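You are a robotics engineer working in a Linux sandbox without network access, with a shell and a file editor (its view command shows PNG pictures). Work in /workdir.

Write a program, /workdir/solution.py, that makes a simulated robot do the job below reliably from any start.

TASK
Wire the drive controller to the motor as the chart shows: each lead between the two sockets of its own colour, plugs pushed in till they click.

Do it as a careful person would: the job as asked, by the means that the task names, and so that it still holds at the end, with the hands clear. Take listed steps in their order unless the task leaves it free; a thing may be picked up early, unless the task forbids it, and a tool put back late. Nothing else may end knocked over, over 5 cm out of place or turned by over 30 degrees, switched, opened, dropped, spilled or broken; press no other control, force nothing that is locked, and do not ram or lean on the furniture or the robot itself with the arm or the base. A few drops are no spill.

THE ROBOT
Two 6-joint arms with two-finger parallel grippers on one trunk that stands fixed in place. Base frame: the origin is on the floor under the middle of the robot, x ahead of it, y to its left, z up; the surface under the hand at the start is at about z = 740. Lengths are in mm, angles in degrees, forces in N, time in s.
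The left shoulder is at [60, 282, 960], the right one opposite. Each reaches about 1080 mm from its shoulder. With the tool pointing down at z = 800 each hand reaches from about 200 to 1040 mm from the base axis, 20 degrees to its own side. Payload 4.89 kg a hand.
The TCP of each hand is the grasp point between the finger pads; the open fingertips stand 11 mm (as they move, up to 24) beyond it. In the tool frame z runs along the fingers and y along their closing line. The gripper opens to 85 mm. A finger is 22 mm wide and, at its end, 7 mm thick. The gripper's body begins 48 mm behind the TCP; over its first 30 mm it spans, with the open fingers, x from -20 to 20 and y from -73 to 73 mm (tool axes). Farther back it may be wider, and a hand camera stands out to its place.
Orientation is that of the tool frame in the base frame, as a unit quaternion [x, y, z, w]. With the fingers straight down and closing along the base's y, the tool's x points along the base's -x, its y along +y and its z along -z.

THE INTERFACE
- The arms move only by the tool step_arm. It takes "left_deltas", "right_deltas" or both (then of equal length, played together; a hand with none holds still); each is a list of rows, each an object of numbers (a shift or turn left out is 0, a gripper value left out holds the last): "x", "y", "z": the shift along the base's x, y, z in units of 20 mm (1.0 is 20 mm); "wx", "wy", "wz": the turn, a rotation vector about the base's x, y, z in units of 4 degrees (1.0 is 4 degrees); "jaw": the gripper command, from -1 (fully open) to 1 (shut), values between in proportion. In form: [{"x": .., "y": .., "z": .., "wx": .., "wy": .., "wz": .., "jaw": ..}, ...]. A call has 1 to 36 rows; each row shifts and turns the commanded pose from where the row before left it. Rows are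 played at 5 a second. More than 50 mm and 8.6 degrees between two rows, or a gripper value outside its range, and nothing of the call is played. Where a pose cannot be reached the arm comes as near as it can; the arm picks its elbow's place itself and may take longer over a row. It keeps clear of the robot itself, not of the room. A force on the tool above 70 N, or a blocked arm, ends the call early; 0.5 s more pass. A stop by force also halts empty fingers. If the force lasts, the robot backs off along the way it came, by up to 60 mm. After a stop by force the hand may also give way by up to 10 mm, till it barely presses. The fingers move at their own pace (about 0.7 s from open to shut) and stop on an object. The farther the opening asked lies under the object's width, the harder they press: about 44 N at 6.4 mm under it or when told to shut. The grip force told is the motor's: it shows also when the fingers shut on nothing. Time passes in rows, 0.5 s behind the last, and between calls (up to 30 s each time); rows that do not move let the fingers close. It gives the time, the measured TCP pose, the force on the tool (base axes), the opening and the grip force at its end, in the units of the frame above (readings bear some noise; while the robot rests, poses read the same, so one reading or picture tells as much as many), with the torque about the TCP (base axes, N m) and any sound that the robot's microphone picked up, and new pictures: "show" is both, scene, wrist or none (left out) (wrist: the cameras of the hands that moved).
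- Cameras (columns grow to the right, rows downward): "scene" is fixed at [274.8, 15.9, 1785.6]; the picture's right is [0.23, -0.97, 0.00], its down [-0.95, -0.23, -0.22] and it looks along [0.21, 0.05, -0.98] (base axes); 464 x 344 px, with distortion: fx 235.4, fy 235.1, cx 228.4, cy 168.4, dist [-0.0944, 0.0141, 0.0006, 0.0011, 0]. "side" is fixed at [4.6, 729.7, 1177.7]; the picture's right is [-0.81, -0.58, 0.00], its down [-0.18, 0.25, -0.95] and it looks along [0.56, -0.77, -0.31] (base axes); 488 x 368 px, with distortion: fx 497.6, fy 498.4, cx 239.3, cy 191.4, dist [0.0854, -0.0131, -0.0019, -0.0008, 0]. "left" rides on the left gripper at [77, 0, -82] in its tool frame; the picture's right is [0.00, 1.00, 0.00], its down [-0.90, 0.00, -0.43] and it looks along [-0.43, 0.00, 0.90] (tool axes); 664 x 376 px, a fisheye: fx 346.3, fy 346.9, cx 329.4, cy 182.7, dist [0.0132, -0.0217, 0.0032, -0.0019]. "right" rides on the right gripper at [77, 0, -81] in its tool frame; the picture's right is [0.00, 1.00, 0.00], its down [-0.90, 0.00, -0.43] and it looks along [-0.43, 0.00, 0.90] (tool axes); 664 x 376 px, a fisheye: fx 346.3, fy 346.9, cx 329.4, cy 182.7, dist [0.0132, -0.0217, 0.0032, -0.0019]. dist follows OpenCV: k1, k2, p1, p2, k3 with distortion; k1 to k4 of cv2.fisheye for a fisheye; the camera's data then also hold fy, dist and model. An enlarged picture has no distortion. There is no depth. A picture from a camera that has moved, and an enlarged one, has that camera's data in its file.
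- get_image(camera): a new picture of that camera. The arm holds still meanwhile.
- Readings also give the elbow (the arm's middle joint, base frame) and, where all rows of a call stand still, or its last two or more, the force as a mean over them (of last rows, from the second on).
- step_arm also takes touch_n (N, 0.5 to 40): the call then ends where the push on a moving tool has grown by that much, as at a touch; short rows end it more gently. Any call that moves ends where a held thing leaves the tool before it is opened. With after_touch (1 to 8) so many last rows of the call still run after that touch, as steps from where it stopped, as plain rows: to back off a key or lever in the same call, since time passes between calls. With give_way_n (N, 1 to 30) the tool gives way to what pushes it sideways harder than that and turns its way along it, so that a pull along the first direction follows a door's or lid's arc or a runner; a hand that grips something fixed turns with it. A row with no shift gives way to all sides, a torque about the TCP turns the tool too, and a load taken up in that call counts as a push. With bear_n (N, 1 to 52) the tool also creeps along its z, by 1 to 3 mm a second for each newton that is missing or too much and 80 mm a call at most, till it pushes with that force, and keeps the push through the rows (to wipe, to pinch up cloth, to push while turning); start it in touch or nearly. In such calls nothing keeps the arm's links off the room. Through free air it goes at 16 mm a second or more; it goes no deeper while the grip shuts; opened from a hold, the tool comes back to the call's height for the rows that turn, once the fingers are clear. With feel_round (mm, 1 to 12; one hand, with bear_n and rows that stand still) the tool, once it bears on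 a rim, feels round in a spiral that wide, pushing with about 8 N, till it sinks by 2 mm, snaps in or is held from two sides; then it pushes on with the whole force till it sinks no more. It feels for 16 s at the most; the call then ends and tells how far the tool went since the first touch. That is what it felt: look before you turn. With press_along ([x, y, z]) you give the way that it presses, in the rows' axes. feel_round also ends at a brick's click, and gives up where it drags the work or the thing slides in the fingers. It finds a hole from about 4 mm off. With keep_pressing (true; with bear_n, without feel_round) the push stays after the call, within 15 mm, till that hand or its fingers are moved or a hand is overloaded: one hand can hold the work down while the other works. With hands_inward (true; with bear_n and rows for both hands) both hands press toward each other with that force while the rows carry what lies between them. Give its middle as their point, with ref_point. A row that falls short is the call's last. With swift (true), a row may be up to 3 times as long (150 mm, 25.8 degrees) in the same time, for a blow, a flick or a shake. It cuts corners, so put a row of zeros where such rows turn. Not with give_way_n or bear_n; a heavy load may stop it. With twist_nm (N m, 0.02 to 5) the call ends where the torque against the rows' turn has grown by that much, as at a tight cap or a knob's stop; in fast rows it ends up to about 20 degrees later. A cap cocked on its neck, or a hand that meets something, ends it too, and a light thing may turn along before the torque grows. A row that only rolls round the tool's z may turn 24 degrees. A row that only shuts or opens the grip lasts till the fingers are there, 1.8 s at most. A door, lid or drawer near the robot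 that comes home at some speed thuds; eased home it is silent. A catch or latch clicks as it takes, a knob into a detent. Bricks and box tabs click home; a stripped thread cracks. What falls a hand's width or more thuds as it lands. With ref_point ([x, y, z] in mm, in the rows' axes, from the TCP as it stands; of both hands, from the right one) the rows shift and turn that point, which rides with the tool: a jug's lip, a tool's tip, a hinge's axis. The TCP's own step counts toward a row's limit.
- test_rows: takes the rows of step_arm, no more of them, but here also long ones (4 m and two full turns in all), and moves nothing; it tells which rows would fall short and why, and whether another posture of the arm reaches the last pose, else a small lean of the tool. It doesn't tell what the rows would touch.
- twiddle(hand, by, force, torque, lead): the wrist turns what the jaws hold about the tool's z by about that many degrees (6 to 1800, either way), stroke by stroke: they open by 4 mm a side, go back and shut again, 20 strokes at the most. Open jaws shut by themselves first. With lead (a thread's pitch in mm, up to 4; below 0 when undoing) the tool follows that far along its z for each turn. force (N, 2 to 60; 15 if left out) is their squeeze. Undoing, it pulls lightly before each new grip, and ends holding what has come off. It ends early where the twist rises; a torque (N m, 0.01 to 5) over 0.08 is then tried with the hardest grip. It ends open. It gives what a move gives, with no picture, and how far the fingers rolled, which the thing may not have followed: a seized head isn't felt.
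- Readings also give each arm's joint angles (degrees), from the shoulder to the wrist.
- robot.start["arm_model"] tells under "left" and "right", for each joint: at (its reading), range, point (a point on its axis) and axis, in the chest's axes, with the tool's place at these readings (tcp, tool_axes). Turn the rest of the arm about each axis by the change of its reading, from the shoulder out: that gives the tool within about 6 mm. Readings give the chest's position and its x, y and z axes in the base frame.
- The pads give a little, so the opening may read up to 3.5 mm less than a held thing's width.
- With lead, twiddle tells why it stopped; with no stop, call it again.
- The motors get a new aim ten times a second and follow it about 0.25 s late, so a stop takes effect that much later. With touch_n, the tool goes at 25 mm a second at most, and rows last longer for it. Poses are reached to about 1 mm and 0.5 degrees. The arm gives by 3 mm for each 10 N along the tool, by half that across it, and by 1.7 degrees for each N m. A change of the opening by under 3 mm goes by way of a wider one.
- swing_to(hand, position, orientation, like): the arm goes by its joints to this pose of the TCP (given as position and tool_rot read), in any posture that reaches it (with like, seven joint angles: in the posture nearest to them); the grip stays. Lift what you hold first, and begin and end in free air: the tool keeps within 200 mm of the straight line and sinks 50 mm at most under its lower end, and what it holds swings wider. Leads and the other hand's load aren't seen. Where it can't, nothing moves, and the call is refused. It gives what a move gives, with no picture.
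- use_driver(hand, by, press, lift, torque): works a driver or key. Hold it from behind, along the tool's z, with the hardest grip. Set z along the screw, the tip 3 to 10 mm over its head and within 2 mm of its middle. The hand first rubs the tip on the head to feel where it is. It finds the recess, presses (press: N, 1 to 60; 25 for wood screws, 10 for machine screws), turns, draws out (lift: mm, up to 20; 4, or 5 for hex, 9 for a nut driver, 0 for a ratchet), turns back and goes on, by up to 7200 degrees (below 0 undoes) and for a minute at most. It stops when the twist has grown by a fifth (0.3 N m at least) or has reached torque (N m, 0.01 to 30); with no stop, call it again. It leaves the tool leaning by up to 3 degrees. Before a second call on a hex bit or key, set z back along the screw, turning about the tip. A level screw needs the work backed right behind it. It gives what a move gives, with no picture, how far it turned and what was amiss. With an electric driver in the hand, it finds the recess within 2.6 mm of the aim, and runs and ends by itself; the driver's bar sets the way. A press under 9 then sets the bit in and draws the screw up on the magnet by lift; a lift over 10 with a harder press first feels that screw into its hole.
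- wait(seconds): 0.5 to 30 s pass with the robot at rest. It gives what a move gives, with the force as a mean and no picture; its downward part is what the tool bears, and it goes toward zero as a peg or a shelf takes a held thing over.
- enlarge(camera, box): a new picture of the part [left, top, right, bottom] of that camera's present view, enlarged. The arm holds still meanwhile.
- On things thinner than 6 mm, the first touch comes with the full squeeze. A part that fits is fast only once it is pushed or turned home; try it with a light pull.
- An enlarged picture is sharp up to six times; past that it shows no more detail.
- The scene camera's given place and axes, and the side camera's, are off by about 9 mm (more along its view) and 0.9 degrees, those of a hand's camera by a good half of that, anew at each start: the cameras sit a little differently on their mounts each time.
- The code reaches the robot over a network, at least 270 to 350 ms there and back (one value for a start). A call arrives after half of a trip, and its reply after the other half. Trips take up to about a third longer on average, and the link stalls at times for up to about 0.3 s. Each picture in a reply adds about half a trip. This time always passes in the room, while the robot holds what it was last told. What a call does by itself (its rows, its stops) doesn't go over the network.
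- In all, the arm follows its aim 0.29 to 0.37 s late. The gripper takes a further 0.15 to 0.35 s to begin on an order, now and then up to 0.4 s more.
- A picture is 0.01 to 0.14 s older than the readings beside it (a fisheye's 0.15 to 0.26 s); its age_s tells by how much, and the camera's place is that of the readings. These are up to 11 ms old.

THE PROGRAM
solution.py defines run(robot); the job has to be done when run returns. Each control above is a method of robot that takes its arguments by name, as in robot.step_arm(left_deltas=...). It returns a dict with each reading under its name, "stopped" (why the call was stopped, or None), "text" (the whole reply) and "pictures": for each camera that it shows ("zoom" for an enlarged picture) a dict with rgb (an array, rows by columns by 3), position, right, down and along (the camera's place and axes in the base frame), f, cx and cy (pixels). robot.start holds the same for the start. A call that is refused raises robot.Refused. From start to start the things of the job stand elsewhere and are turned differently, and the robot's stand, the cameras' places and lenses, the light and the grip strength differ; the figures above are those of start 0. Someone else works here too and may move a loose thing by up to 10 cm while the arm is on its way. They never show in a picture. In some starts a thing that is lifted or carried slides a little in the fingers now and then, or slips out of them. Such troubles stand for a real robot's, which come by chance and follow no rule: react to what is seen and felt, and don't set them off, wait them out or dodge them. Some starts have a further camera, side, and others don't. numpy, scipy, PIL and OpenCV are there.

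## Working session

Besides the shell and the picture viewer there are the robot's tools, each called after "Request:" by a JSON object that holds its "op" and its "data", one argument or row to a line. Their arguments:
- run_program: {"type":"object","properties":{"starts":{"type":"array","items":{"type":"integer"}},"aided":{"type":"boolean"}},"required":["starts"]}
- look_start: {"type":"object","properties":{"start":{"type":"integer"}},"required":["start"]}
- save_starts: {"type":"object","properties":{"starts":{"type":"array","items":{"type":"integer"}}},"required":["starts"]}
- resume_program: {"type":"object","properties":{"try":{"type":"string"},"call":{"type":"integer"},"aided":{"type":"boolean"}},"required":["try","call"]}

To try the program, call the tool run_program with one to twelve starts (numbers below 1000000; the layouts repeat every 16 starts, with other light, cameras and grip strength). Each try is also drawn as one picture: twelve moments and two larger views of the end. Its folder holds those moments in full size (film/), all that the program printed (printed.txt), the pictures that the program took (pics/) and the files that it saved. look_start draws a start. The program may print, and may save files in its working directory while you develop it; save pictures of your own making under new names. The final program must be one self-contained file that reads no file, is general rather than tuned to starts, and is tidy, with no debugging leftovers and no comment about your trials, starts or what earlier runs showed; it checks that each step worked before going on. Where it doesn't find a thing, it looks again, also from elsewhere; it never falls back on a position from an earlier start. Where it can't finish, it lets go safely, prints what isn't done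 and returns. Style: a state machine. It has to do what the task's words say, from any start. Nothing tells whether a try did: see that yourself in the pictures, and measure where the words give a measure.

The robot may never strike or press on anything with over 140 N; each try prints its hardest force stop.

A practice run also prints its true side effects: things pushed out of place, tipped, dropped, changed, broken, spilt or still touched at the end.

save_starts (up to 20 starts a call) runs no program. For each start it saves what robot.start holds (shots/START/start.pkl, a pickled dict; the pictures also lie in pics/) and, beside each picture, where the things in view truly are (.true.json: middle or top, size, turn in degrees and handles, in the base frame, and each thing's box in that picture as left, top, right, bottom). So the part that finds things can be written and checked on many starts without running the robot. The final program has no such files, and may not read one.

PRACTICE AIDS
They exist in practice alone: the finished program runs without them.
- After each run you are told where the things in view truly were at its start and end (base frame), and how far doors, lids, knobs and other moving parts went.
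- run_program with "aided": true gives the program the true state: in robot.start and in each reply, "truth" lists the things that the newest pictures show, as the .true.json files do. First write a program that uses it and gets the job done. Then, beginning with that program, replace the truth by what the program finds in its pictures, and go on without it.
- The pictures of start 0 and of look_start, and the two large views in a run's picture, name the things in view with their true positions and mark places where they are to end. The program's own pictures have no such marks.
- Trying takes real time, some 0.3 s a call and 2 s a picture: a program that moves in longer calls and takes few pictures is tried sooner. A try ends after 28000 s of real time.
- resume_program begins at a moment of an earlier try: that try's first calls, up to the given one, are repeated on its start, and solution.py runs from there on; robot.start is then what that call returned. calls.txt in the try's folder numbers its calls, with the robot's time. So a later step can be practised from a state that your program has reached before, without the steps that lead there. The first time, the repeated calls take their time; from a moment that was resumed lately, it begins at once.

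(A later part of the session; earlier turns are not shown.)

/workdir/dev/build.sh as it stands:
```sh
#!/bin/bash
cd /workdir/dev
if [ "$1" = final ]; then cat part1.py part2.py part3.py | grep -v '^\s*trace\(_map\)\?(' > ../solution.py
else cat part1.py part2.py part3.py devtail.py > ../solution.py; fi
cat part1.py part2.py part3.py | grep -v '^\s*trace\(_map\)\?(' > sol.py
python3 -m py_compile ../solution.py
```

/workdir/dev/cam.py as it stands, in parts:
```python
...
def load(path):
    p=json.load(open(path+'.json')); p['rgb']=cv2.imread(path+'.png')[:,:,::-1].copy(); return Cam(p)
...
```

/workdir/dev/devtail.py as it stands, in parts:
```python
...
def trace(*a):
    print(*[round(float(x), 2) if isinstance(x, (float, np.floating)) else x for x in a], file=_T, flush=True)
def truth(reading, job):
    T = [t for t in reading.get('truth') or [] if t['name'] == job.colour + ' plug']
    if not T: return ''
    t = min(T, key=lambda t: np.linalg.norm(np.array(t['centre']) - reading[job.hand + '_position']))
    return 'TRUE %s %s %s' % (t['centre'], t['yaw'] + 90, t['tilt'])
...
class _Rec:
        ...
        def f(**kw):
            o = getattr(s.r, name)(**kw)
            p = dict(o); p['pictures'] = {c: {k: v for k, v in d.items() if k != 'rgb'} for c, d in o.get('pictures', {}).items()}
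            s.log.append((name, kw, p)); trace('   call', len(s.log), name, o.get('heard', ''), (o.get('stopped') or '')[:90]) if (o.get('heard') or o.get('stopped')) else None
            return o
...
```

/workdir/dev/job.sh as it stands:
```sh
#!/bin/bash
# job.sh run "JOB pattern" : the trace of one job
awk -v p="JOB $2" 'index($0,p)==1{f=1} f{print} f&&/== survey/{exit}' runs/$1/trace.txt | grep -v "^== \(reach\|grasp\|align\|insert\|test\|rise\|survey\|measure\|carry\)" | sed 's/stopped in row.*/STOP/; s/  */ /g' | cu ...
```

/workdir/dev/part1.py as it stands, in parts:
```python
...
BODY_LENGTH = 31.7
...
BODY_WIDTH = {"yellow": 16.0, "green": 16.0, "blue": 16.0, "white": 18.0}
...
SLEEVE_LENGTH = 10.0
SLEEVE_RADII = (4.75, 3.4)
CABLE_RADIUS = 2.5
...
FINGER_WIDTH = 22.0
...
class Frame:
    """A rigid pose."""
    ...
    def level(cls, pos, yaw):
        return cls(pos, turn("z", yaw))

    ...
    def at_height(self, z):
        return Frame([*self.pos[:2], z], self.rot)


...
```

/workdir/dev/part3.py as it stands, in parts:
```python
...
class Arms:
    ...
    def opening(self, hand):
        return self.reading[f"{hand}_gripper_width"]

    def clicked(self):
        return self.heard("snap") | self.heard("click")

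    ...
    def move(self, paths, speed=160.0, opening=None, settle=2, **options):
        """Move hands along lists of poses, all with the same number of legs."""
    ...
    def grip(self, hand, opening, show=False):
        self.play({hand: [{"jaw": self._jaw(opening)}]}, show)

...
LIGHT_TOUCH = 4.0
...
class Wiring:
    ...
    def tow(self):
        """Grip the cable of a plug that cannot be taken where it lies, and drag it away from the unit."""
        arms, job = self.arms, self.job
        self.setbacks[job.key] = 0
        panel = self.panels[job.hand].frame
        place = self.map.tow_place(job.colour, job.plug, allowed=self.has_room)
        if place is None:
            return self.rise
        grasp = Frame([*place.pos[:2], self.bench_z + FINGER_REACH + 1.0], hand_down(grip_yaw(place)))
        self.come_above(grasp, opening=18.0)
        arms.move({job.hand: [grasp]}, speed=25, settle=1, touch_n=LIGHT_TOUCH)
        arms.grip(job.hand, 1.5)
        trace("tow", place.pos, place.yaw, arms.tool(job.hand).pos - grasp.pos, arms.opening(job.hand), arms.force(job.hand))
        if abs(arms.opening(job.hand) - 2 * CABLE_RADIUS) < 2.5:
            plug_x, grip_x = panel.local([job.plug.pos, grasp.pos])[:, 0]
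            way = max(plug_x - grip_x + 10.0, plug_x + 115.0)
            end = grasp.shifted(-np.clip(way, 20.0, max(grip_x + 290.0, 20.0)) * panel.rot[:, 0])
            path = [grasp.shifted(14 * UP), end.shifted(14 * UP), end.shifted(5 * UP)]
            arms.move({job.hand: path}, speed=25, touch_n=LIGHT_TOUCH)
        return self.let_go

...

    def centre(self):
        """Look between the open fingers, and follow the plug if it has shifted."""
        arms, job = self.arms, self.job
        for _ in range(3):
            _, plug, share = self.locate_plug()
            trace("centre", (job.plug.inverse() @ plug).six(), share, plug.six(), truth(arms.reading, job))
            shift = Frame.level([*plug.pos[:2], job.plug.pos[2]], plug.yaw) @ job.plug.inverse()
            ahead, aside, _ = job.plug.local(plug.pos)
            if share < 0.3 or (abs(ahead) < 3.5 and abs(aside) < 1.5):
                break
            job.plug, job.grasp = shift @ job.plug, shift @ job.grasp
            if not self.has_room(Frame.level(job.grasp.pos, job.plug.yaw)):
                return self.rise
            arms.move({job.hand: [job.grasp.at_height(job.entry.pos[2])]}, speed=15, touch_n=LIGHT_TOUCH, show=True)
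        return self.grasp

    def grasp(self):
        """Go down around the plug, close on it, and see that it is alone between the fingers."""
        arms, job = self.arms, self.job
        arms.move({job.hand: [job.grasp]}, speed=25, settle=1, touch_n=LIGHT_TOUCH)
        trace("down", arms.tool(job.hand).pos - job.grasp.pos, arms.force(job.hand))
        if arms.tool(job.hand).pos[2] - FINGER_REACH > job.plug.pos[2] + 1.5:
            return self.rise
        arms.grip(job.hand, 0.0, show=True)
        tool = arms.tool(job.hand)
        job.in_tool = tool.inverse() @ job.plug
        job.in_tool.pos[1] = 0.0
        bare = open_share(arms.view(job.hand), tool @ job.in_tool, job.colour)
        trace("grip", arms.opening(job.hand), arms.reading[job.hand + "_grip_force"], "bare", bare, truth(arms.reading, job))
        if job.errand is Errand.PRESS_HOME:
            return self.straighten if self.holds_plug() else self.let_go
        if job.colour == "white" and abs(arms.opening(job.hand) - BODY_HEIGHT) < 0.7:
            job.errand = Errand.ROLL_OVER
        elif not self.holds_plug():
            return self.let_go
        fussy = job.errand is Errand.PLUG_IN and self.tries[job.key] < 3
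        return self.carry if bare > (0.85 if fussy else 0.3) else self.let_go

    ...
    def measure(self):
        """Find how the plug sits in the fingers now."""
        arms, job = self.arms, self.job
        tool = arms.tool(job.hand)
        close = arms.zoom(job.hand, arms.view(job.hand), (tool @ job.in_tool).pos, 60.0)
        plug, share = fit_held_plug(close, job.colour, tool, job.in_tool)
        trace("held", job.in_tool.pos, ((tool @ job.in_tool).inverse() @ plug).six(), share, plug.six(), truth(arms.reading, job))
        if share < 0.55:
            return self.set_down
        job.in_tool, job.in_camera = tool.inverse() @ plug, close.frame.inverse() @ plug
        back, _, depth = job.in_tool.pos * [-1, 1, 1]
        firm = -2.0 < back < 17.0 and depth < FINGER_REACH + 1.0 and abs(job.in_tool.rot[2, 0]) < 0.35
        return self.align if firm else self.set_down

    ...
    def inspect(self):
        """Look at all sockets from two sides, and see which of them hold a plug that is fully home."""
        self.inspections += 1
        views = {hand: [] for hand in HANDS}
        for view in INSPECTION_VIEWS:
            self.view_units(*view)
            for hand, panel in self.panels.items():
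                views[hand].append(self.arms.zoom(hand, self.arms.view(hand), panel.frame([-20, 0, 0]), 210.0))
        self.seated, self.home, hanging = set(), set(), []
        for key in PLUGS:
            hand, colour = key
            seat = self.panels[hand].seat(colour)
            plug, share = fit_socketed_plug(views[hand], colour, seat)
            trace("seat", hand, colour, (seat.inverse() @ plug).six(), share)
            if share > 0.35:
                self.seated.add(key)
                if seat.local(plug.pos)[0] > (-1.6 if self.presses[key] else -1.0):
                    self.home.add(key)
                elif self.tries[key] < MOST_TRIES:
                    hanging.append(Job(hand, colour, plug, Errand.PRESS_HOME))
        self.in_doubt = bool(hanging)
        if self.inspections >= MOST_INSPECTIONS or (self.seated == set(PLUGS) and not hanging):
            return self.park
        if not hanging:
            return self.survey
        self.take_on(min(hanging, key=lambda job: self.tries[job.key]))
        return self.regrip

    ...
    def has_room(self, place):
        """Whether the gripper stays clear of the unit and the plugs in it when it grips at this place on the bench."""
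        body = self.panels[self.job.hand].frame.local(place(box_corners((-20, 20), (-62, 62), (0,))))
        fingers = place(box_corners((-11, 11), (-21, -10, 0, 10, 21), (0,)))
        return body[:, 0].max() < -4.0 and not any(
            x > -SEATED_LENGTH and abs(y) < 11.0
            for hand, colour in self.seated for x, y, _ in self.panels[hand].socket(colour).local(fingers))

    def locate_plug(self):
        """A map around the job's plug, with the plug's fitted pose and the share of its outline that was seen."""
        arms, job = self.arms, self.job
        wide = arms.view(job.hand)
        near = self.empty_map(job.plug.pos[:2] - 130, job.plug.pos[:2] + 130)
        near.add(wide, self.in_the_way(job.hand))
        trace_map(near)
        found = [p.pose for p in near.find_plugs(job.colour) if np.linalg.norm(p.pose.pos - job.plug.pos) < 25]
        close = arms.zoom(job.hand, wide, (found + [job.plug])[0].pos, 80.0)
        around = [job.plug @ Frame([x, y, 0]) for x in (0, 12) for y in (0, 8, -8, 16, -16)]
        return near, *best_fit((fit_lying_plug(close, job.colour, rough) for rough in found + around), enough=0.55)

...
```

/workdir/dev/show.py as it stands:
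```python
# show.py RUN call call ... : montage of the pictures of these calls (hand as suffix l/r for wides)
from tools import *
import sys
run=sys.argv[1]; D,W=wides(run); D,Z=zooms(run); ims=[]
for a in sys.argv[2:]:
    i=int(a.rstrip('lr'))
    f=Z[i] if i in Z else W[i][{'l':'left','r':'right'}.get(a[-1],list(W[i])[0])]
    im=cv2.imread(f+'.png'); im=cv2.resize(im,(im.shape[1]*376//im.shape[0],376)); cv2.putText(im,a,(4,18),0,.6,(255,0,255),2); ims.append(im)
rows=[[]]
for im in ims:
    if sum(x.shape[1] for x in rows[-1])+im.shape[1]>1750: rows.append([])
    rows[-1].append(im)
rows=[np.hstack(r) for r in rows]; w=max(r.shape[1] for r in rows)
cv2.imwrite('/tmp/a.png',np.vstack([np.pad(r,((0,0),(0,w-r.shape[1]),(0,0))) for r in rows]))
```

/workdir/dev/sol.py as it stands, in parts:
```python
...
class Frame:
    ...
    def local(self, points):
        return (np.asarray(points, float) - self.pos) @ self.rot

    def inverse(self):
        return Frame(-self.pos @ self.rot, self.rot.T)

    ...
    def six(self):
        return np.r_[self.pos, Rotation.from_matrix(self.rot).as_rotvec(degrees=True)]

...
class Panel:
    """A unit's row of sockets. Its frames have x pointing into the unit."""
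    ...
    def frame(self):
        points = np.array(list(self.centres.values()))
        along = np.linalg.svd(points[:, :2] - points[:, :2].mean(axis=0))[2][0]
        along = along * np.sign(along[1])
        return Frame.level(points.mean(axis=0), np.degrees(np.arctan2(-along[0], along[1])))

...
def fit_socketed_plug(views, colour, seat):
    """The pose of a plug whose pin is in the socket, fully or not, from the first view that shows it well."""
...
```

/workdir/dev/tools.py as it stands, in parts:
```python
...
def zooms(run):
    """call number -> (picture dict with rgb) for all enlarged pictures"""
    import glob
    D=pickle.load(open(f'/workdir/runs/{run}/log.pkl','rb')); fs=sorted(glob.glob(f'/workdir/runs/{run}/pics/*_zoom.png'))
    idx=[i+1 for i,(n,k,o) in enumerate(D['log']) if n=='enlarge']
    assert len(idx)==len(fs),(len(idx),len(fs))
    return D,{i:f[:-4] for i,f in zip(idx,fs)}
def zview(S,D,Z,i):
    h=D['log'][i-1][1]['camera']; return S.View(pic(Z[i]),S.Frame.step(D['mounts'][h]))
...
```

View /tmp/a.png

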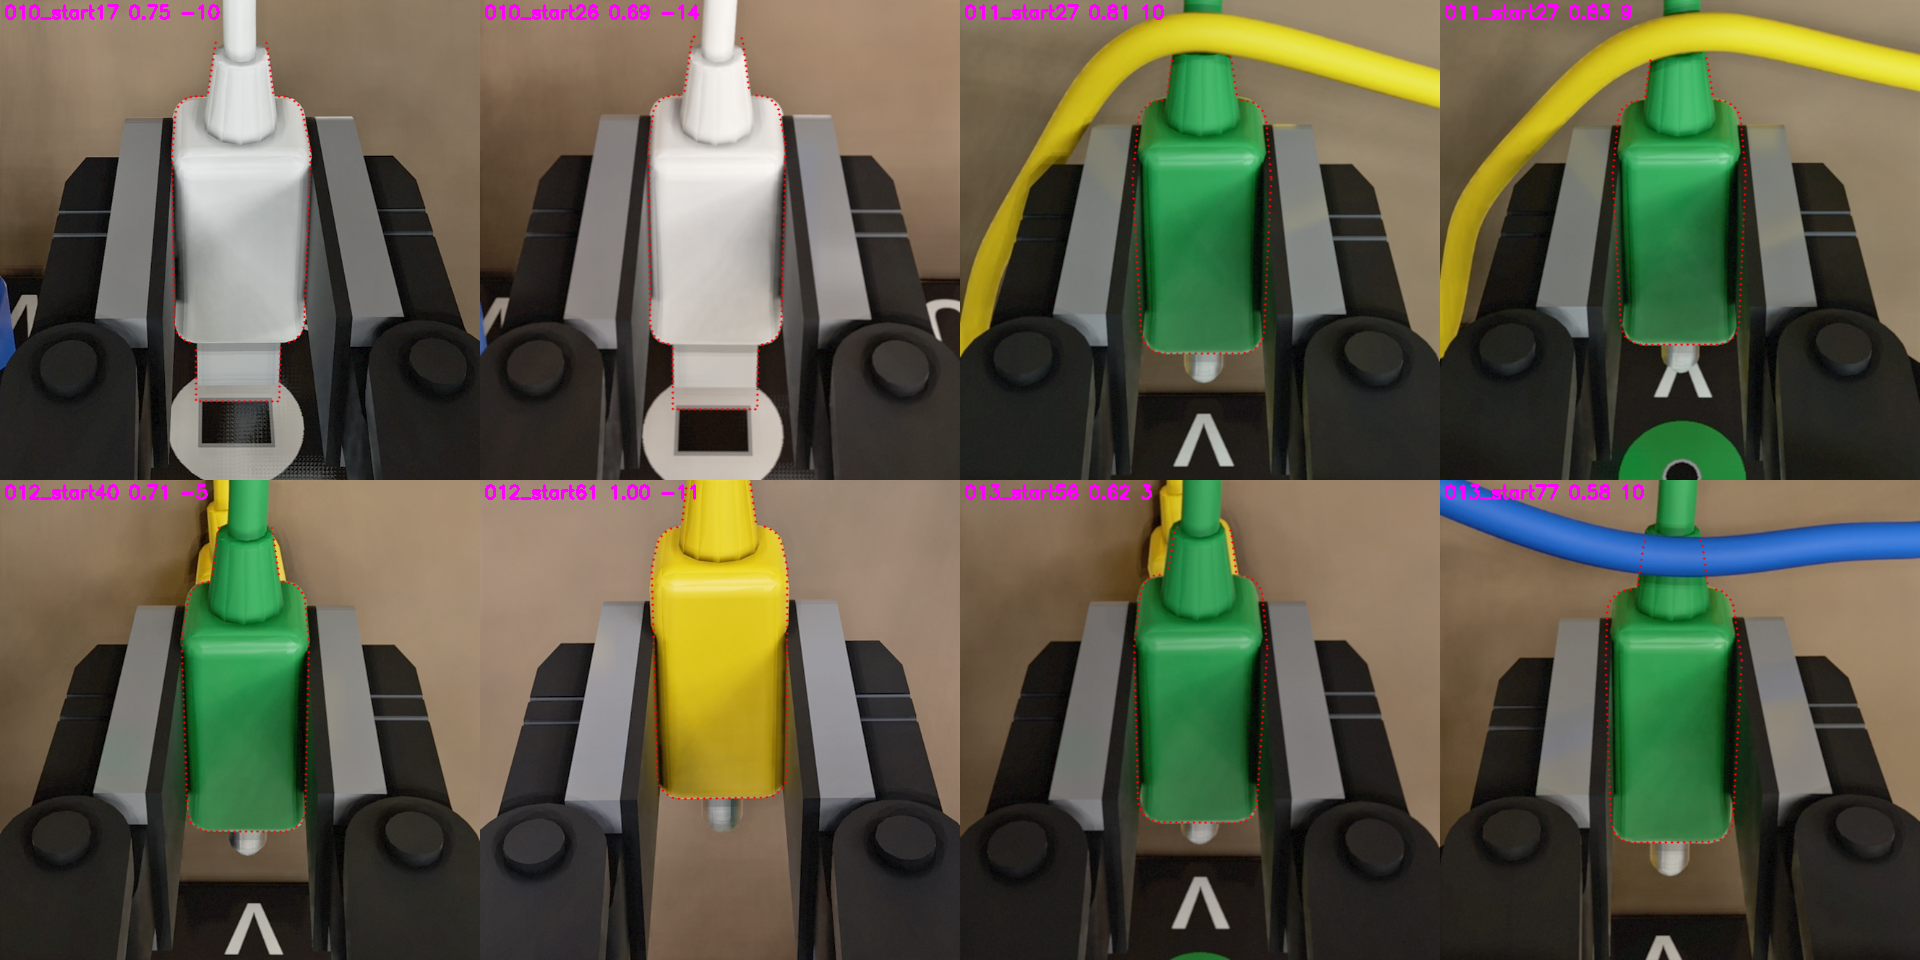

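```bash
cd /workdir/dev && cat > t12.py <<'E'
from tools import *
import sol as S, sys, glob, os, re
rows=[]
for run in sorted(os.path.basename(p) for p in glob.glob('../runs/01[23]_*')):
    try: D,Z=zooms(run)
    except Exception: continue
    L=D['log']; P={h:S.Panel(c) for h,c in D['panels'].items()}
    if not P: continue
    for l in open(f'../runs/{run}/trace.txt'):
        if l.startswith('== inspect'):
            i0=int(l.split('@')[1]); idx=[i for i in Z if i>i0][:4]
            tr=[t for i in range(i0+1,idx[-1]+1) for t in L[i-1][2].get('truth') or [] if t['name'].endswith('plug')]
            for h in S.HANDS:
                views=[zview(S,D,Z,i) for i in idx if L[i-1][1]['camera']==h]
                face=round((P[h].frame.pos[0]-15)/50)*50+15
                for c in S.COLOURS:
                    seat=P[h].seat(c); p,sh=S.fit_socketed_plug(views,c,seat)
                    T=[t for t in tr if t['name'].startswith(c) and np.linalg.norm(t['centre']-seat.pos)<8]
                    if T: rows.append((run,i0,h,c,T[-1]['centre'][0]-face+(15 if c=='white' else 16),T[-1]['yaw']+90,sh,seat.local(p.pos)[0],(seat.inverse()@p).six()[5],P[h].frame.pos[0]-face,P[h].centres[c][0]-face))
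pickle.dump(rows,open('/tmp/seat.pkl','wb'))
E
python3 t12.py; python3 - <<'E'
import pickle,numpy as np,itertools
R=pickle.load(open('/tmp/seat.pkl','rb'))
for c in ('yellow','green','blue','white'):
  for t in (1,0,-1,-2,-3):
    x=np.array([r[7] for r in R if r[3]==c and r[4]==t])
    if len(x): print(c,t,len(x),x.mean().round(2),x.std().round(2),x.min().round(2),x.max().round(2))
G=[r for r in R if r[4]==0]
x=np.array([r[7] for r in G]); f=np.array([r[10] for r in G]); print('corr with socket x error',np.corrcoef(x,f)[0,1],f.mean(),f.std(),np.polyfit(f,x,1))
for r in R:
    if r[4]<=-2 or r[7]<-.7: print(*[round(v,2) if isinstance(v,float) else v for v in r],[round(q[7],2) for q in R if q[:3]==r[:3]])
E
```

```text
yellow 0 57 -0.03 0.37 -1.01 0.73
yellow -1 20 -1.14 0.62 -1.91 0.27
yellow -2 1 -0.99 0.0 -0.99 -0.99
yellow -3 1 -3.32 0.0 -3.32 -3.32
green 0 70 0.27 0.37 -0.49 1.35
green -1 14 -0.63 0.44 -1.46 0.1
green -2 2 -2.44 0.58 -3.02 -1.86
blue 0 63 0.33 0.33 -0.52 1.15
blue -1 6 -0.01 0.23 -0.52 0.15
blue -2 3 -1.73 0.1 -1.81 -1.59
blue -3 14 -2.32 0.17 -2.64 -2.01
white 1 10 0.03 0.32 -0.47 0.4
white 0 76 -0.61 0.88 -2.53 0.47
corr with socket x error -0.03771461081996912 -0.06732369626157085 0.510215278054237 [-0.05038826 -0.03616216]
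012_start32 202 left white 0.0 0.0 0.97 -0.81 0.92 -0.44 -0.49 [np.float64(-0.2), np.float64(-0.06), np.float64(0.05), np.float64(-0.81)]
012_start33 195 left white 0.0 0.0 0.95 -1.12 0.75 0.07 0.3 [np.float64(-0.42), np.float64(-0.25), np.float64(0.07), np.float64(-1.12)]
012_start36 220 left yellow -1.0 4.0 1.0 -1.82 2.87 -0.38 -0.42 [np.float64(-1.82), np.float64(-0.49), np.float64(0.51), np.float64(-0.92)]
012_start36 220 left white 0.0 0.0 0.92 -0.92 0.73 -0.38 -0.41 [np.float64(-1.82), np.float64(-0.49), np.float64(0.51), np.float64(-0.92)]
012_start36 220 right yellow 0.0 -1.0 1.0 -1.01 -0.78 0.66 0.66 [np.float64(-1.01), np.float64(-0.54), np.float64(0.05), np.float64(-0.64)]
012_start40 219 left yellow -1.0 5.0 1.0 -1.86 3.64 -0.31 -0.44 [np.float64(-1.86), np.float64(-0.42), np.float64(0.89), np.float64(-1.42)]
012_start40 219 left white 0.0 0.0 0.92 -1.42 1.24 -0.31 -0.15 [np.float64(-1.86), np.float64(-0.42), np.float64(0.89), np.float64(-1.42)]
012_start40 219 right yellow 0.0 -1.0 1.0 -0.9 -0.87 0.77 0.56 [np.float64(-0.9), np.float64(-3.02), np.float64(0.73), np.float64(-0.23)]
012_start40 219 right green -2.0 2.0 0.81 -3.02 3.39 0.77 0.13 [np.float64(-0.9), np.float64(-3.02), np.float64(0.73), np.float64(-0.23)]
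012_start40 239 left yellow -1.0 5.0 0.99 -1.91 3.19 -0.31 -0.44 [np.float64(-1.91), np.float64(-0.25), np.float64(0.57), np.float64(-1.33)]
012_start40 239 left white 0.0 0.0 0.86 -1.33 0.93 -0.31 -0.15 [np.float64(-1.91), np.float64(-0.25), np.float64(0.57), np.float64(-1.33)]
012_start40 239 right yellow 0.0 -1.0 1.0 -0.79 -0.96 0.77 0.56 [np.float64(-0.79), np.float64(-0.01), np.float64(0.18), np.float64(-0.46)]
012_start42 233 left yellow -4.0 3.0 0.99 -4.28 2.25 0.08 0.04 [np.float64(-4.28), np.float64(-0.14), np.float64(-2.31), np.float64(-2.13)]
012_start42 233 left blue -3.0 0.0 1.0 -2.31 -0.22 0.08 0.09 [np.float64(-4.28), np.float64(-0.14), np.float64(-2.31), np.float64(-2.13)]
012_start42 233 left white 0.0 0.0 0.83 -2.13 1.08 0.08 0.18 [np.float64(-4.28), np.float64(-0.14), np.float64(-2.31), np.float64(-2.13)]
012_start42 268 left yellow -3.0 2.0 0.99 -3.32 0.72 0.08 0.04 [np.float64(-3.32), np.float64(0.57), np.float64(-2.41), np.float64(-2.02)]
012_start42 268 left blue -3.0 0.0 1.0 -2.41 -0.37 0.08 0.09 [np.float64(-3.32), np.float64(0.57), np.float64(-2.41), np.float64(-2.02)]
012_start42 268 left white 0.0 0.0 0.79 -2.02 0.69 0.08 0.18 [np.float64(-3.32), np.float64(0.57), np.float64(-2.41), np.float64(-2.02)]
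012_start42 291 left yellow -4.0 2.0 1.0 -4.43 1.05 0.08 0.04 [np.float64(-4.43), np.float64(0.85), np.float64(-2.02), np.float64(-1.8)]
012_start42 291 left blue -3.0 0.0 0.97 -2.02 -0.2 0.08 0.09 [np.float64(-4.43), np.float64(0.85), np.float64(-2.02), np.float64(-1.8)]
012_start42 291 left white 0.0 0.0 0.85 -1.8 0.92 0.08 0.18 [np.float64(-4.43), np.float64(0.85), np.float64(-2.02), np.float64(-1.8)]
012_start42 404 left yellow -4.0 2.0 1.0 -4.39 0.83 0.08 0.04 [np.float64(-4.39), np.float64(0.91), np.float64(-2.33), np.float64(-2.34)]
012_start42 404 left blue -3.0 0.0 0.98 -2.33 -0.28 0.08 0.09 [np.float64(-4.39), np.float64(0.91), np.float64(-2.33), np.float64(-2.34)]
012_start42 404 left white 0.0 0.0 0.88 -2.34 1.2 0.08 0.18 [np.float64(-4.39), np.float64(0.91), np.float64(-2.33), np.float64(-2.34)]
012_start42 428 left yellow -4.0 3.0 1.0 -4.64 1.0 0.08 0.04 [np.float64(-4.64), np.float64(0.55), np.float64(-2.38), np.float64(-2.3)]
012_start42 428 left blue -3.0 0.0 0.99 -2.38 -0.42 0.08 0.09 [np.float64(-4.64), np.float64(0.55), np.float64(-2.38), np.float64(-2.3)]
012_start42 428 left white 0.0 0.0 0.86 -2.3 0.81 0.08 0.18 [np.float64(-4.64), np.float64(0.55), np.float64(-2.38), np.float64(-2.3)]
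012_start42 450 left yellow -4.0 2.0 1.0 -4.35 0.92 0.08 0.04 [np.float64(-4.35), np.float64(0.83), np.float64(-2.64), np.float64(-2.53)]
012_start42 450 left blue -3.0 0.0 0.96 -2.64 -0.27 0.08 0.09 [np.float64(-4.35), np.float64(0.83), np.float64(-2.64), np.float64(-2.53)]
012_start42 450 left white 0.0 0.0 0.83 -2.53 1.04 0.08 0.18 [np.float64(-4.35), np.float64(0.83), np.float64(-2.64), np.float64(-2.53)]
012_start42 472 left yellow -4.0 3.0 0.99 -3.94 1.5 0.08 0.04 [np.float64(-3.94), np.float64(0.81), np.float64(-2.27), np.float64(-2.05)]
012_start42 472 left blue -3.0 0.0 0.91 -2.27 -0.45 0.08 0.09 [np.float64(-3.94), np.float64(0.81), np.float64(-2.27), np.float64(-2.05)]
012_start42 472 left white 0.0 0.0 0.83 -2.05 0.66 0.08 0.18 [np.float64(-3.94), np.float64(0.81), np.float64(-2.27), np.float64(-2.05)]
012_start42 496 left yellow -4.0 3.0 1.0 -4.47 1.1 0.08 0.04 [np.float64(-4.47), np.float64(0.58), np.float64(-2.15), np.float64(-2.13)]
012_start42 496 left blue -3.0 0.0 1.0 -2.15 -0.31 0.08 0.09 [np.float64(-4.47), np.float64(0.58), np.float64(-2.15), np.float64(-2.13)]
012_start42 496 left white 0.0 0.0 0.8 -2.13 0.77 0.08 0.18 [np.float64(-4.47), np.float64(0.58), np.float64(-2.15), np.float64(-2.13)]
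012_start42 526 left yellow -1.0 2.0 0.94 -1.45 0.45 0.08 0.04 [np.float64(-1.45), np.float64(-0.06), np.float64(-2.37), np.float64(-2.02)]
012_start42 526 left blue -3.0 0.0 1.0 -2.37 -0.21 0.08 0.09 [np.float64(-1.45), np.float64(-0.06), np.float64(-2.37), np.float64(-2.02)]
012_start42 526 left white 0.0 0.0 0.86 -2.02 1.02 0.08 0.18 [np.float64(-1.45), np.float64(-0.06), np.float64(-2.37), np.float64(-2.02)]
012_start42 533 left yellow -1.0 2.0 0.93 -1.0 0.58 0.08 0.04 [np.float64(-1.0), np.float64(-0.06), np.float64(-2.01), np.float64(-1.85)]
012_start42 533 left blue -3.0 0.0 0.83 -2.01 -0.72 0.08 0.09 [np.float64(-1.0), np.float64(-0.06), np.float64(-2.01), np.float64(-1.85)]
012_start42 533 left white 0.0 0.0 0.73 -1.85 0.03 0.08 0.18 [np.float64(-1.0), np.float64(-0.06), np.float64(-2.01), np.float64(-1.85)]
012_start42 540 left yellow -1.0 2.0 0.94 -1.55 0.38 0.08 0.04 [np.float64(-1.55), np.float64(-0.27), np.float64(-2.51), np.float64(-2.48)]
012_start42 540 left blue -3.0 0.0 0.99 -2.51 -0.37 0.08 0.09 [np.float64(-1.55), np.float64(-0.27), np.float64(-2.51), np.float64(-2.48)]
012_start42 540 left white 0.0 0.0 0.83 -2.48 0.91 0.08 0.18 [np.float64(-1.55), np.float64(-0.27), np.float64(-2.51), np.float64(-2.48)]
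012_start42 547 left yellow -1.0 2.0 0.96 -1.49 0.46 0.08 0.04 [np.float64(-1.49), np.float64(-0.12), np.float64(-2.3), np.float64(-2.19)]
012_start42 547 left blue -3.0 0.0 1.0 -2.3 -0.48 0.08 0.09 [np.float64(-1.49), np.float64(-0.12), np.float64(-2.3), np.float64(-2.19)]
012_start42 547 left white 0.0 0.0 0.81 -2.19 0.64 0.08 0.18 [np.float64(-1.49), np.float64(-0.12), np.float64(-2.3), np.float64(-2.19)]
012_start42 554 left yellow -1.0 2.0 0.96 -1.25 0.62 0.08 0.04 [np.float64(-1.25), np.float64(0.12), np.float64(-2.37), np.float64(-2.15)]
012_start42 554 left blue -3.0 0.0 0.94 -2.37 -0.38 0.08 0.09 [np.float64(-1.25), np.float64(0.12), np.float64(-2.37), np.float64(-2.15)]
012_start42 554 left white 0.0 0.0 0.86 -2.15 0.86 0.08 0.18 [np.float64(-1.25), np.float64(0.12), np.float64(-2.37), np.float64(-2.15)]
012_start42 561 left yellow -1.0 2.0 0.97 -1.5 0.67 0.08 0.04 [np.float64(-1.5), np.float64(-0.42), np.float64(-2.41), np.float64(-2.2)]
012_start42 561 left blue -3.0 0.0 0.95 -2.41 -0.36 0.08 0.09 [np.float64(-1.5), np.float64(-0.42), np.float64(-2.41), np.float64(-2.2)]
012_start42 561 left white 0.0 0.0 0.83 -2.2 0.81 0.08 0.18 [np.float64(-1.5), np.float64(-0.42), np.float64(-2.41), np.float64(-2.2)]
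012_start46 199 left white 0.0 0.0 0.93 -0.95 0.42 -0.15 -0.71 [np.float64(0.13), np.float64(0.25), np.float64(0.05), np.float64(-0.95)]
012_start46 199 right yellow -1.0 -4.0 1.0 -1.23 -4.08 0.38 0.64 [np.float64(-1.23), np.float64(-0.49), np.float64(0.14), np.float64(-0.75)]
012_start46 199 right white 0.0 0.0 1.0 -0.75 -0.11 0.38 0.07 [np.float64(-1.23), np.float64(-0.49), np.float64(0.14), np.float64(-0.75)]
012_start51 190 left yellow 0.0 2.0 0.91 -0.99 0.56 -0.52 -0.41 [np.float64(-0.99), np.float64(-0.3), np.float64(0.11), np.float64(-1.73)]
012_start51 190 left white 0.0 0.0 0.86 -1.73 1.42 -0.52 -0.56 [np.float64(-0.99), np.float64(-0.3), np.float64(0.11), np.float64(-1.73)]
012_start54 215 left yellow -1.0 4.0 0.97 -1.84 2.17 -0.76 -1.03 [np.float64(-1.84), np.float64(-1.46), np.float64(-0.52), np.float64(-2.1)]
012_start54 215 left green -1.0 0.0 0.94 -1.46 -1.35 -0.76 -0.83 [np.float64(-1.84), np.float64(-1.46), np.float64(-0.52), np.float64(-2.1)]
012_start54 215 left white 0.0 0.0 0.74 -2.1 1.96 -0.76 -0.5 [np.float64(-1.84), np.float64(-1.46), np.float64(-0.52), np.float64(-2.1)]
012_start54 215 right yellow -1.0 -2.0 1.0 -1.48 -1.62 0.58 0.59 [np.float64(-1.48), np.float64(-1.24), np.float64(-0.31), np.float64(-0.74)]
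012_start54 215 right green -1.0 0.0 0.92 -1.24 0.8 0.58 0.55 [np.float64(-1.48), np.float64(-1.24), np.float64(-0.31), np.float64(-0.74)]
012_start54 215 right white 0.0 0.0 0.96 -0.74 -0.36 0.58 0.59 [np.float64(-1.48), np.float64(-1.24), np.float64(-0.31), np.float64(-0.74)]
012_start61 203 left white 0.0 1.0 0.87 -0.84 0.73 0.1 0.52 [np.float64(-0.62), np.float64(0.21), np.float64(0.48), np.float64(-0.84)]
012_start61 203 right green -1.0 0.0 0.87 -1.03 0.03 -0.76 0.06 [np.float64(-0.67), np.float64(-1.03), np.float64(-0.52), np.float64(-0.93)]
012_start61 203 right white 0.0 0.0 1.0 -0.93 -0.18 -0.76 -1.05 [np.float64(-0.67), np.float64(-1.03), np.float64(-0.52), np.float64(-0.93)]
012_start61 225 left yellow -1.0 2.0 0.96 -1.14 0.98 0.1 -0.35 [np.float64(-1.14), np.float64(0.23), np.float64(0.33), np.float64(-0.8)]
012_start61 225 left white 0.0 1.0 0.89 -0.8 0.78 0.1 0.52 [np.float64(-1.14), np.float64(0.23), np.float64(0.33), np.float64(-0.8)]
012_start61 225 right green -1.0 0.0 0.85 -0.98 0.26 -0.76 0.06 [np.float64(-0.32), np.float64(-0.98), np.float64(0.09), np.float64(-0.39)]
012_start61 246 right green -1.0 0.0 0.87 -0.91 0.13 -0.76 0.06 [np.float64(-0.6), np.float64(-0.91), np.float64(-0.34), np.float64(-0.72)]
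012_start61 246 right white 0.0 0.0 1.0 -0.72 -0.31 -0.76 -1.05 [np.float64(-0.6), np.float64(-0.91), np.float64(-0.34), np.float64(-0.72)]
013_start35 271 right yellow -1.0 -2.0 1.0 -1.42 -2.26 0.22 0.43 [np.float64(-1.42), np.float64(-0.55), np.float64(-1.81), np.float64(-0.47)]
013_start35 271 right blue -2.0 -3.0 1.0 -1.81 -2.86 0.22 -0.39 [np.float64(-1.42), np.float64(-0.55), np.float64(-1.81), np.float64(-0.47)]
013_start35 292 right blue -2.0 -2.0 1.0 -1.78 -2.72 0.22 -0.39 [np.float64(-0.32), np.float64(-0.56), np.float64(-1.78), np.float64(-0.44)]
013_start56 218 left yellow -2.0 5.0 1.0 -0.99 5.55 -0.31 -0.41 [np.float64(-0.99), np.float64(0.1), np.float64(0.1), np.float64(-0.04)]
013_start58 235 left blue -2.0 0.0 0.88 -1.59 -0.49 -0.6 -0.65 [np.float64(0.12), np.float64(0.41), np.float64(-1.59), np.float64(0.1)]
013_start70 208 right green -2.0 2.0 0.8 -1.86 1.38 0.72 0.59 [np.float64(0.16), np.float64(-1.86), np.float64(-0.06), np.float64(-0.04)]
```

```bash
cd /workdir/dev && python3 - <<'E'
import pickle,numpy as np,itertools
R=[r for r in pickle.load(open('/tmp/seat.pkl','rb')) if r[0].startswith('013')]
for c in ('yellow','green','blue','white'):
  for t in (1,0,-1,-2,-3):
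    x=np.array([r[7] for r in R if r[3]==c and r[4]==t])
    if len(x): print(c,t,len(x),x.mean().round(2),x.std().round(2),np.sort(x)[:4].round(2),x.max().round(2))
for r in R:
    if r[4]<=-1: print(*[round(v,2) if isinstance(v,float) else v for v in r])
E
cd ..; dev/job.sh 013_start35 "right blue 1"
```

```text
yellow 0 26 0.18 0.21 [-0.32 -0.18 -0.14 -0.11] 0.73
yellow -1 5 -0.39 0.58 [-1.42 -0.49 -0.3  -0.  ] 0.27
yellow -2 1 -0.99 0.0 [-0.99] -0.99
green 0 25 0.36 0.28 [-0.28 -0.15 -0.09 -0.04] 0.87
green -1 6 -0.29 0.29 [-0.56 -0.55 -0.53 -0.31] 0.1
green -2 1 -1.86 0.0 [-1.86] -1.86
blue 0 25 0.22 0.24 [-0.17 -0.17 -0.06 -0.03] 0.71
blue -1 4 0.09 0.05 [0.03 0.03 0.12 0.15] 0.15
blue -2 3 -1.73 0.1 [-1.81 -1.78 -1.59] -1.59
white 1 9 -0.0 0.32 [-0.47 -0.44 -0.25 -0.14] 0.4
white 0 23 0.07 0.22 [-0.39 -0.31 -0.23 -0.11] 0.47
013_start35 271 left blue -1.0 -1.0 0.77 0.15 -0.75 -0.18 -0.25
013_start35 271 right yellow -1.0 -2.0 1.0 -1.42 -2.26 0.22 0.43
013_start35 271 right green -1.0 2.0 0.76 -0.55 1.66 0.22 0.89
013_start35 271 right blue -2.0 -3.0 1.0 -1.81 -2.86 0.22 -0.39
013_start35 292 left blue -1.0 -1.0 0.78 0.12 -0.86 -0.18 -0.25
013_start35 292 right green -1.0 2.0 0.79 -0.56 1.81 0.22 0.89
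013_start35 292 right blue -2.0 -2.0 1.0 -1.78 -2.72 0.22 -0.39
013_start35 312 left blue -1.0 -1.0 0.76 0.03 -0.71 -0.18 -0.25
013_start35 312 right green -1.0 2.0 0.87 -0.31 1.24 0.22 0.89
013_start37 190 right yellow -1.0 -3.0 0.98 -0.3 -2.99 -0.31 -0.41
013_start44 205 right green -1.0 -3.0 0.93 0.08 -3.5 -0.54 -0.22
013_start52 208 right yellow -1.0 -2.0 0.88 -0.49 -1.87 0.69 0.78
013_start55 184 left yellow -1.0 2.0 0.91 -0.0 1.48 0.04 0.1
013_start56 218 left yellow -2.0 5.0 1.0 -0.99 5.55 -0.31 -0.41
013_start56 218 left green -1.0 0.0 0.96 0.1 -0.12 -0.31 -0.36
013_start56 218 right green -1.0 1.0 0.75 -0.53 1.25 0.47 -0.72
013_start58 235 left blue -2.0 0.0 0.88 -1.59 -0.49 -0.6 -0.65
013_start58 256 left blue -1.0 0.0 0.96 0.03 -1.2 -0.6 -0.65
013_start70 208 right green -2.0 2.0 0.8 -1.86 1.38 0.72 0.59
013_start77 199 right yellow -1.0 -4.0 1.0 0.27 -4.04 -0.64 -0.44
JOB right blue 1 PLUG_IN
== aim 91.7 @33
aim [ 478.19 -377.27 748.5 -0.13 0.73 -1.51] 1.0 TRUE [478.0, -377.0, 748.0] -1.0 90
plan PLUG_IN 4 25.03 False False [-4 0]
reach [-0.19 0.67 16.2 ] [-0.9 -0.5 0.2] TRUE [478.0, -377.0, 748.0] -1.0 90
== centre 107.7 @39
centre [-0.34 -0.99 -0.48 0.42 -0.22 0.13] 0.99 [ 477.83 -378.25 748.02 0.42 -0.23 -1.38] TRUE [478.0, -377.0, 748.0] -1.0 90
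down [0.21 0.07 0.5 ] [ 0.6 -0.3 -0.3]
grip 16.1 32.5 bare 1.0 TRUE [478.0, -377.0, 748.0] -1.0 90
carry [-0.2 0.05 -0.32] 16.1 TRUE [466.0, -434.0, 801.0] -1.0 91
held [-3.77 0. 18.48] [ 2.03 -1.29 -3.45 0.1 -10.02 -0.17] 0.77 [ 468.53 -435.29 798.12 -0.07 -10.6 -0.75] TRUE [466.0, -434.0, 801.0] -1.0 91
error [-0.48 0.02 0.18]
push depth 4.37 [-1.7 -0.71 2.27] TRUE [541.0, -435.0, 784.0] 0.0 81
push depth 7.05 [-12.86 -1.2 5.46] TRUE [544.0, -435.0, 784.0] 0.0 80
push depth 10.15 [-18.46 -0.74 6.39] TRUE [547.0, -435.0, 784.0] 0.0 80
 call 49 step_arm snap 
push depth 10.91 [-20.82 -0.62 4.51] snap TRUE [548.0, -435.0, 784.0] 0.0 80
home 10.86 [-12.4 0.29 0.12] TRUE [548.0, -435.0, 784.0] 0.0 80
pull 10.89 [-2.49 0.94 -2.01] TRUE [548.0, -435.0, 784.0] 0.0 81
pull 10.87 [ 5.15 3.19 -4.55] TRUE [548.0, -435.0, 783.0] 0.0 81
rest 10.88 [-0.83 0.91 -0.1 ] TRUE [548.0, -435.0, 783.0] 0.0 81
== let_go 139.6 @53
```

```bash
cd /workdir && python3 - <<'E'
import glob,re,numpy as np
for f in sorted(glob.glob('runs/01[23]_*/trace.txt')):
    L=open(f).read().split('\n')
    for k,l in enumerate(L):
        if l.startswith('== centre'):
            j=k+1; out=[]; big=False
            while not L[j].startswith('== carry') and not L[j].startswith('== rise') and not L[j].startswith('== let_go') and j<len(L)-1:
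                if L[j].startswith('centre'):
                    v=[float(x) for x in re.findall(r'\[([^\]]*)\]',L[j])[0].split()]; sh=float(L[j].split(']')[1].split('[')[0])
                    out.append(f'({v[0]:.1f},{v[1]:.1f}) {sh}'); big|=abs(v[1])>2.5 or abs(v[0])>4 or sh<.6
                if L[j].startswith('grip'): out.append(' '.join(L[j].split()[:5]))
                j+=1
            if big: print(f[5:16],out,L[j][3:9])
E
```

```text
012_start36 ['(2.1,-3.1) 0.26'] rise 4
012_start36 ['(4.8,-5.7) 0.79', 'grip 16.1 20.4 bare 0.99'] carry 
012_start40 ['(6.2,-3.8) 0.88', 'grip 16.1 25.8 bare 1.0'] carry 
012_start42 ['(8.1,0.8) 0.99', 'grip 16.1 22.7 bare 1.0'] carry 
012_start54 ['(-3.4,3.1) 0.22'] rise 4
012_start54 ['(-1.1,4.1) 0.18'] rise 4
012_start54 ['(1.8,-6.4) 0.49', 'grip 16.0 31.9 bare 1.0'] carry 
012_start61 ['(0.4,-3.0) 0.99', 'grip 18.2 21.9 bare 1.0'] carry 
013_start52 ['(5.0,-4.2) 1.0', '(0.0,-0.1) 1.0', 'grip 16.0 20.8 bare 1.0'] carry 
013_start56 ['(8.3,-4.1) 1.0', '(15.3,-9.3) 0.58'] rise 4
013_start58 ['(9.9,18.3) 0.5', '(3.3,16.8) 0.16', 'grip 0.0 30.3 bare 0.0'] let_go
013_start70 ['(-4.4,13.6) 0.57', '(0.6,18.1) 0.61', '(2.3,6.6) 0.57'] rise 4
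```

```bash
cd /workdir && dev/job.sh 013_start52 "right yellow 1"; dev/job.sh 013_start44 "right yellow 1"; dev/job.sh 013_start56 "left green 1"; dev/job.sh 013_start56 "right yellow 1"; dev/job.sh 013_start56 "right yellow 2"
```

```text
JOB right yellow 1 MOVE_ASIDE
== aim 356.5 @148
aim [563.92 -77.44 746.67 0.08 -1.03 3.8 ] 0.94 TRUE [563.0, -77.0, 748.0] 4.0 90
plan MOVE_ASIDE 4 25.01 False False [-4 0]
reach [ 0.88 0.1 16.62] [-1.3 -0.2 0.3] TRUE [563.0, -77.0, 748.0] 4.0 90
== centre 370.4 @154
centre [-0. 0. 0.66 0.13 -0.05 0.1 ] 1.0 [563.91 -77.44 748.44 0.14 -0.05 3.9 ] TRUE [563.0, -77.0, 748.0] 4.0 90
down [ 0.58 -0.2 -0.98] [0.5 0.1 0.7]
grip 15.9 21.4 bare 1.0 TRUE [563.0, -77.0, 748.0] 4.0 90
carry [ 0.08 0.15 -0.27] 15.9 TRUE [563.0, -77.0, 802.0] 4.0 90
== set_down 378.8 @158
== let_go 385.7 @160
JOB right yellow 1 PLUG_IN
== aim 93.9 @33
aim [ 485.96 -292.49 749.09 0.28 0.73 9.52] 1.0 TRUE [486.0, -294.0, 748.0] 10.0 90
plan PLUG_IN 4 25.08 False False [-4 0]
reach [ 1.08 -0.15 17.81] [ 0.4 0.4 -0.4] TRUE [486.0, -294.0, 748.0] 10.0 90
== centre 110.5 @39
centre [-0.41 -0.58 -0.61 0.25 0.08 0.12] 1.0 [ 485.65 -293.13 748.48 0.25 0.1 9.65] TRUE [486.0, -294.0, 748.0] 10.0 90
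down [-0.32 0.05 -0.19] [-1.1 0. -0.6]
grip 16.1 39.5 bare 0.63 TRUE [486.0, -292.0, 748.0] 10.0 90
== let_go 115.5 @42
JOB left green 1 PLUG_IN
== aim 347.3 @148
aim [502.61 58.24 747.23 -0.06 -0.72 -7.7 ] 0.92 TRUE [503.0, 58.0, 748.0] -8.0 90
plan PLUG_IN 4 25.0 False False [-4 0]
reach [ 1.15 -0.28 15.76] [-0.3 -0.8 0.1] TRUE [503.0, 58.0, 748.0] -8.0 90
== centre 360.5 @154
centre [ 0.1 0.07 0.82 -0.01 -0.75 -0.03] 0.96 [502.72 58.3 749.06 -0.06 -0.75 -7.73] TRUE [503.0, 58.0, 748.0] -8.0 90
down [-0.25 1.52 0.66] [ 0.3 0.2 -0.2]
grip 15.7 24.2 bare 1.0 TRUE [503.0, 60.0, 748.0] -8.0 90
carry [ 0.39 0.04 -0.56] 15.7 TRUE [467.0, 54.0, 802.0] 0.0 90
held [-4.36 0. 18.78] [-0.58 -0.28 1.87 -0.01 0.41 0.07] 0.98 [466.35 53.92 803.91 -0.03 0.41 -0.07] TRUE [467.0, 54.0, 802.0] 0.0 90
error [-0.77 -0.52 0.45]
error [ 0.43 -0.46 0.34]
error [ 0.43 -0.46 0.35]
push depth 1.39 [-12.6 0.22 3.95] TRUE [541.0, 55.0, 778.0] 0.0 90
== withdraw 383.6 @164
held [-3.78 -0.28 16.91] [ 0.04 0.1 0.1 -0.02 -1.08 0.08] 0.97 [471.66 54.58 802.67 0.07 -1.58 0.36] TRUE [472.0, 55.0, 801.0] 0.0 93
error [ 0.39 -0.62 -0.11]
error [ 0.39 -0.62 -0.21]
error [ 0.27 0.38 -0.13]
push depth 2.86 [-5. 3.54 3.03] TRUE [542.0, 55.0, 779.0] 0.0 92
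 call 171 step_arm snap 
push depth 9.39 [-13.14 3.78 3.1 ] snap TRUE [549.0, 55.0, 780.0] 0.0 91
home 9.39 [-13.84 1.32 2.69] TRUE [549.0, 55.0, 780.0] 0.0 91
pull 9.26 [ 3.34 -2.83 -4.11] TRUE [549.0, 55.0, 779.0] 0.0 92
pull 9.23 [ 6.03 -0.51 -4.33] TRUE [549.0, 55.0, 779.0] 0.0 92
rest 9.2 [-3.33 0.68 2.19] TRUE [549.0, 55.0, 779.0] 0.0 92
== let_go 408.6 @175
JOB right yellow 1 PLUG_IN
== aim 415.1 @178
aim [ 489.68 -184.52 749.15 89.96 -2.24 -1.47] 0.76 TRUE [488.0, -183.0, 748.0] -4.0 90
plan PLUG_IN 4 25.0 True True [-4 8]
reach [-0.89 -0.25 12.95] [-0.9 1.1 0.5] TRUE [489.0, -183.0, 748.0] -5.0 90
== centre 428.9 @184
centre [ 8.29 -4.13 -0.06 -0.33 0.56 -5.88] 1.0 [ 497.8 -188.99 749.09 -0.32 0.57 -8.25] TRUE [497.0, -189.0, 748.0] -9.0 90
centre [15.31 -9.26 -0.44 89.43 -2.03 -2.23] 0.58 [ 511.63 -200.35 748.71 89.16 -8.47 -8.72] TRUE [511.0, -200.0, 748.0] -12.0 90
JOB right yellow 2 PLUG_IN
== aim 440.7 @189
aim [ 515.91 -204.44 750.03 1.74 -0.23 -11.49] 0.85 TRUE [514.0, -203.0, 748.0] -13.0 90
== tow 445.3 @192
tow [ 447.74 -186.34 750.03] -29.49 [ 0.16 -0.66 -0.54] 4.4 [0.96 0.93 2.42]
 call 196 step_arm STOP
== let_go 460.6 @196
```

```bash
cd /workdir/dev && python3 - <<'E'
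s=open('part3.py').read()
def rep(old,new):
    global s
    assert s.count(old)==1,(s.count(old),old)
    s=s.replace(old,new)
rep("""        if abs(arms.opening(job.hand) - 2 * CABLE_RADIUS) < 2.5:
""","""        on_sleeve = np.linalg.norm(place.pos - job.plug.pos) < BODY_LENGTH / 2 + SLEEVE_LENGTH + FINGER_WIDTH / 2 + 3
        if CABLE_RADIUS < arms.opening(job.hand) < 2 * (SLEEVE_RADII[0] if on_sleeve else CABLE_RADIUS) + 2.0:
""")
a=s.index("    def centre(self):"); b=s.index("    def grasp(self):")
s=s[:a]+'''    def centre(self):
        """Look between the open fingers. Follow a plug that has shifted, but not one that a cable drags along."""
        arms, job = self.arms, self.job
        for play, leeway in ((1.5, 9.0), (2.5, 0.0)):
            _, plug, share = self.locate_plug()
            trace("centre", (job.plug.inverse() @ plug).six(), share, plug.six(), truth(arms.reading, job))
            ahead, aside, _ = np.abs(job.plug.local(plug.pos))
            if share > 0.3 and ahead < 2 + play and aside < play:
                return self.grasp
            shift = Frame.level([*plug.pos[:2], job.plug.pos[2]], plug.yaw) @ job.plug.inverse()
            job.plug, job.grasp = shift @ job.plug, shift @ job.grasp
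            if share < 0.3 or aside >= leeway or not self.has_room(Frame.level(job.grasp.pos, job.plug.yaw)):
                break
            arms.move({job.hand: [job.grasp.at_height(job.entry.pos[2])]}, speed=15, touch_n=LIGHT_TOUCH, show=True)
        self.setbacks[job.key] += 1
        return self.rise

'''+s[b:]
rep('''        """Go down around the plug, close on it, and see that it is alone between the fingers."""
''','''        """Go down around the plug, feel and see that it is alone between the fingers, and close on it."""
''')
rep("""        arms.grip(job.hand, 0.0, show=True)
        tool = arms.tool(job.hand)
""","""        arms.grip(job.hand, BODY_WIDTH[job.colour] + 3.5)
        trace("probe", arms.opening(job.hand), arms.squeeze(job.hand))
        if arms.squeeze(job.hand) > LIGHT_TOUCH:
            self.setbacks[job.key] += 1
            return self.let_go
        arms.grip(job.hand, 0.0, show=True)
        tool = arms.tool(job.hand)
""")
rep("""    def clicked(self):
""","""    def squeeze(self, hand):
        return self.reading[f"{hand}_grip_force"]

    def clicked(self):
""")
rep("(tool @ job.in_tool).pos, 60.0)","(tool @ job.in_tool).pos, 68.0)")
rep("for x in (0, 12) for y in (0, 8, -8, 16, -16)]","for x in (0, 12) for y in (0, 8, -8)]")
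rep("if seat.local(plug.pos)[0] > (-1.6 if self.presses[key] else -1.0):","if -seat.local(plug.pos)[0] < min(0.8 + 0.4 * self.presses[key], 1.6):")
open('part3.py','w').write(s)
E
./build.sh; python3 show.py 013_start44 40 42; grep -h "^plan" ../runs/01[123]_*/trace.txt | awk '{print int($4)}' | sort | uniq -c
```

```text
      4 22
    234 25
      1 26
     78 27
```

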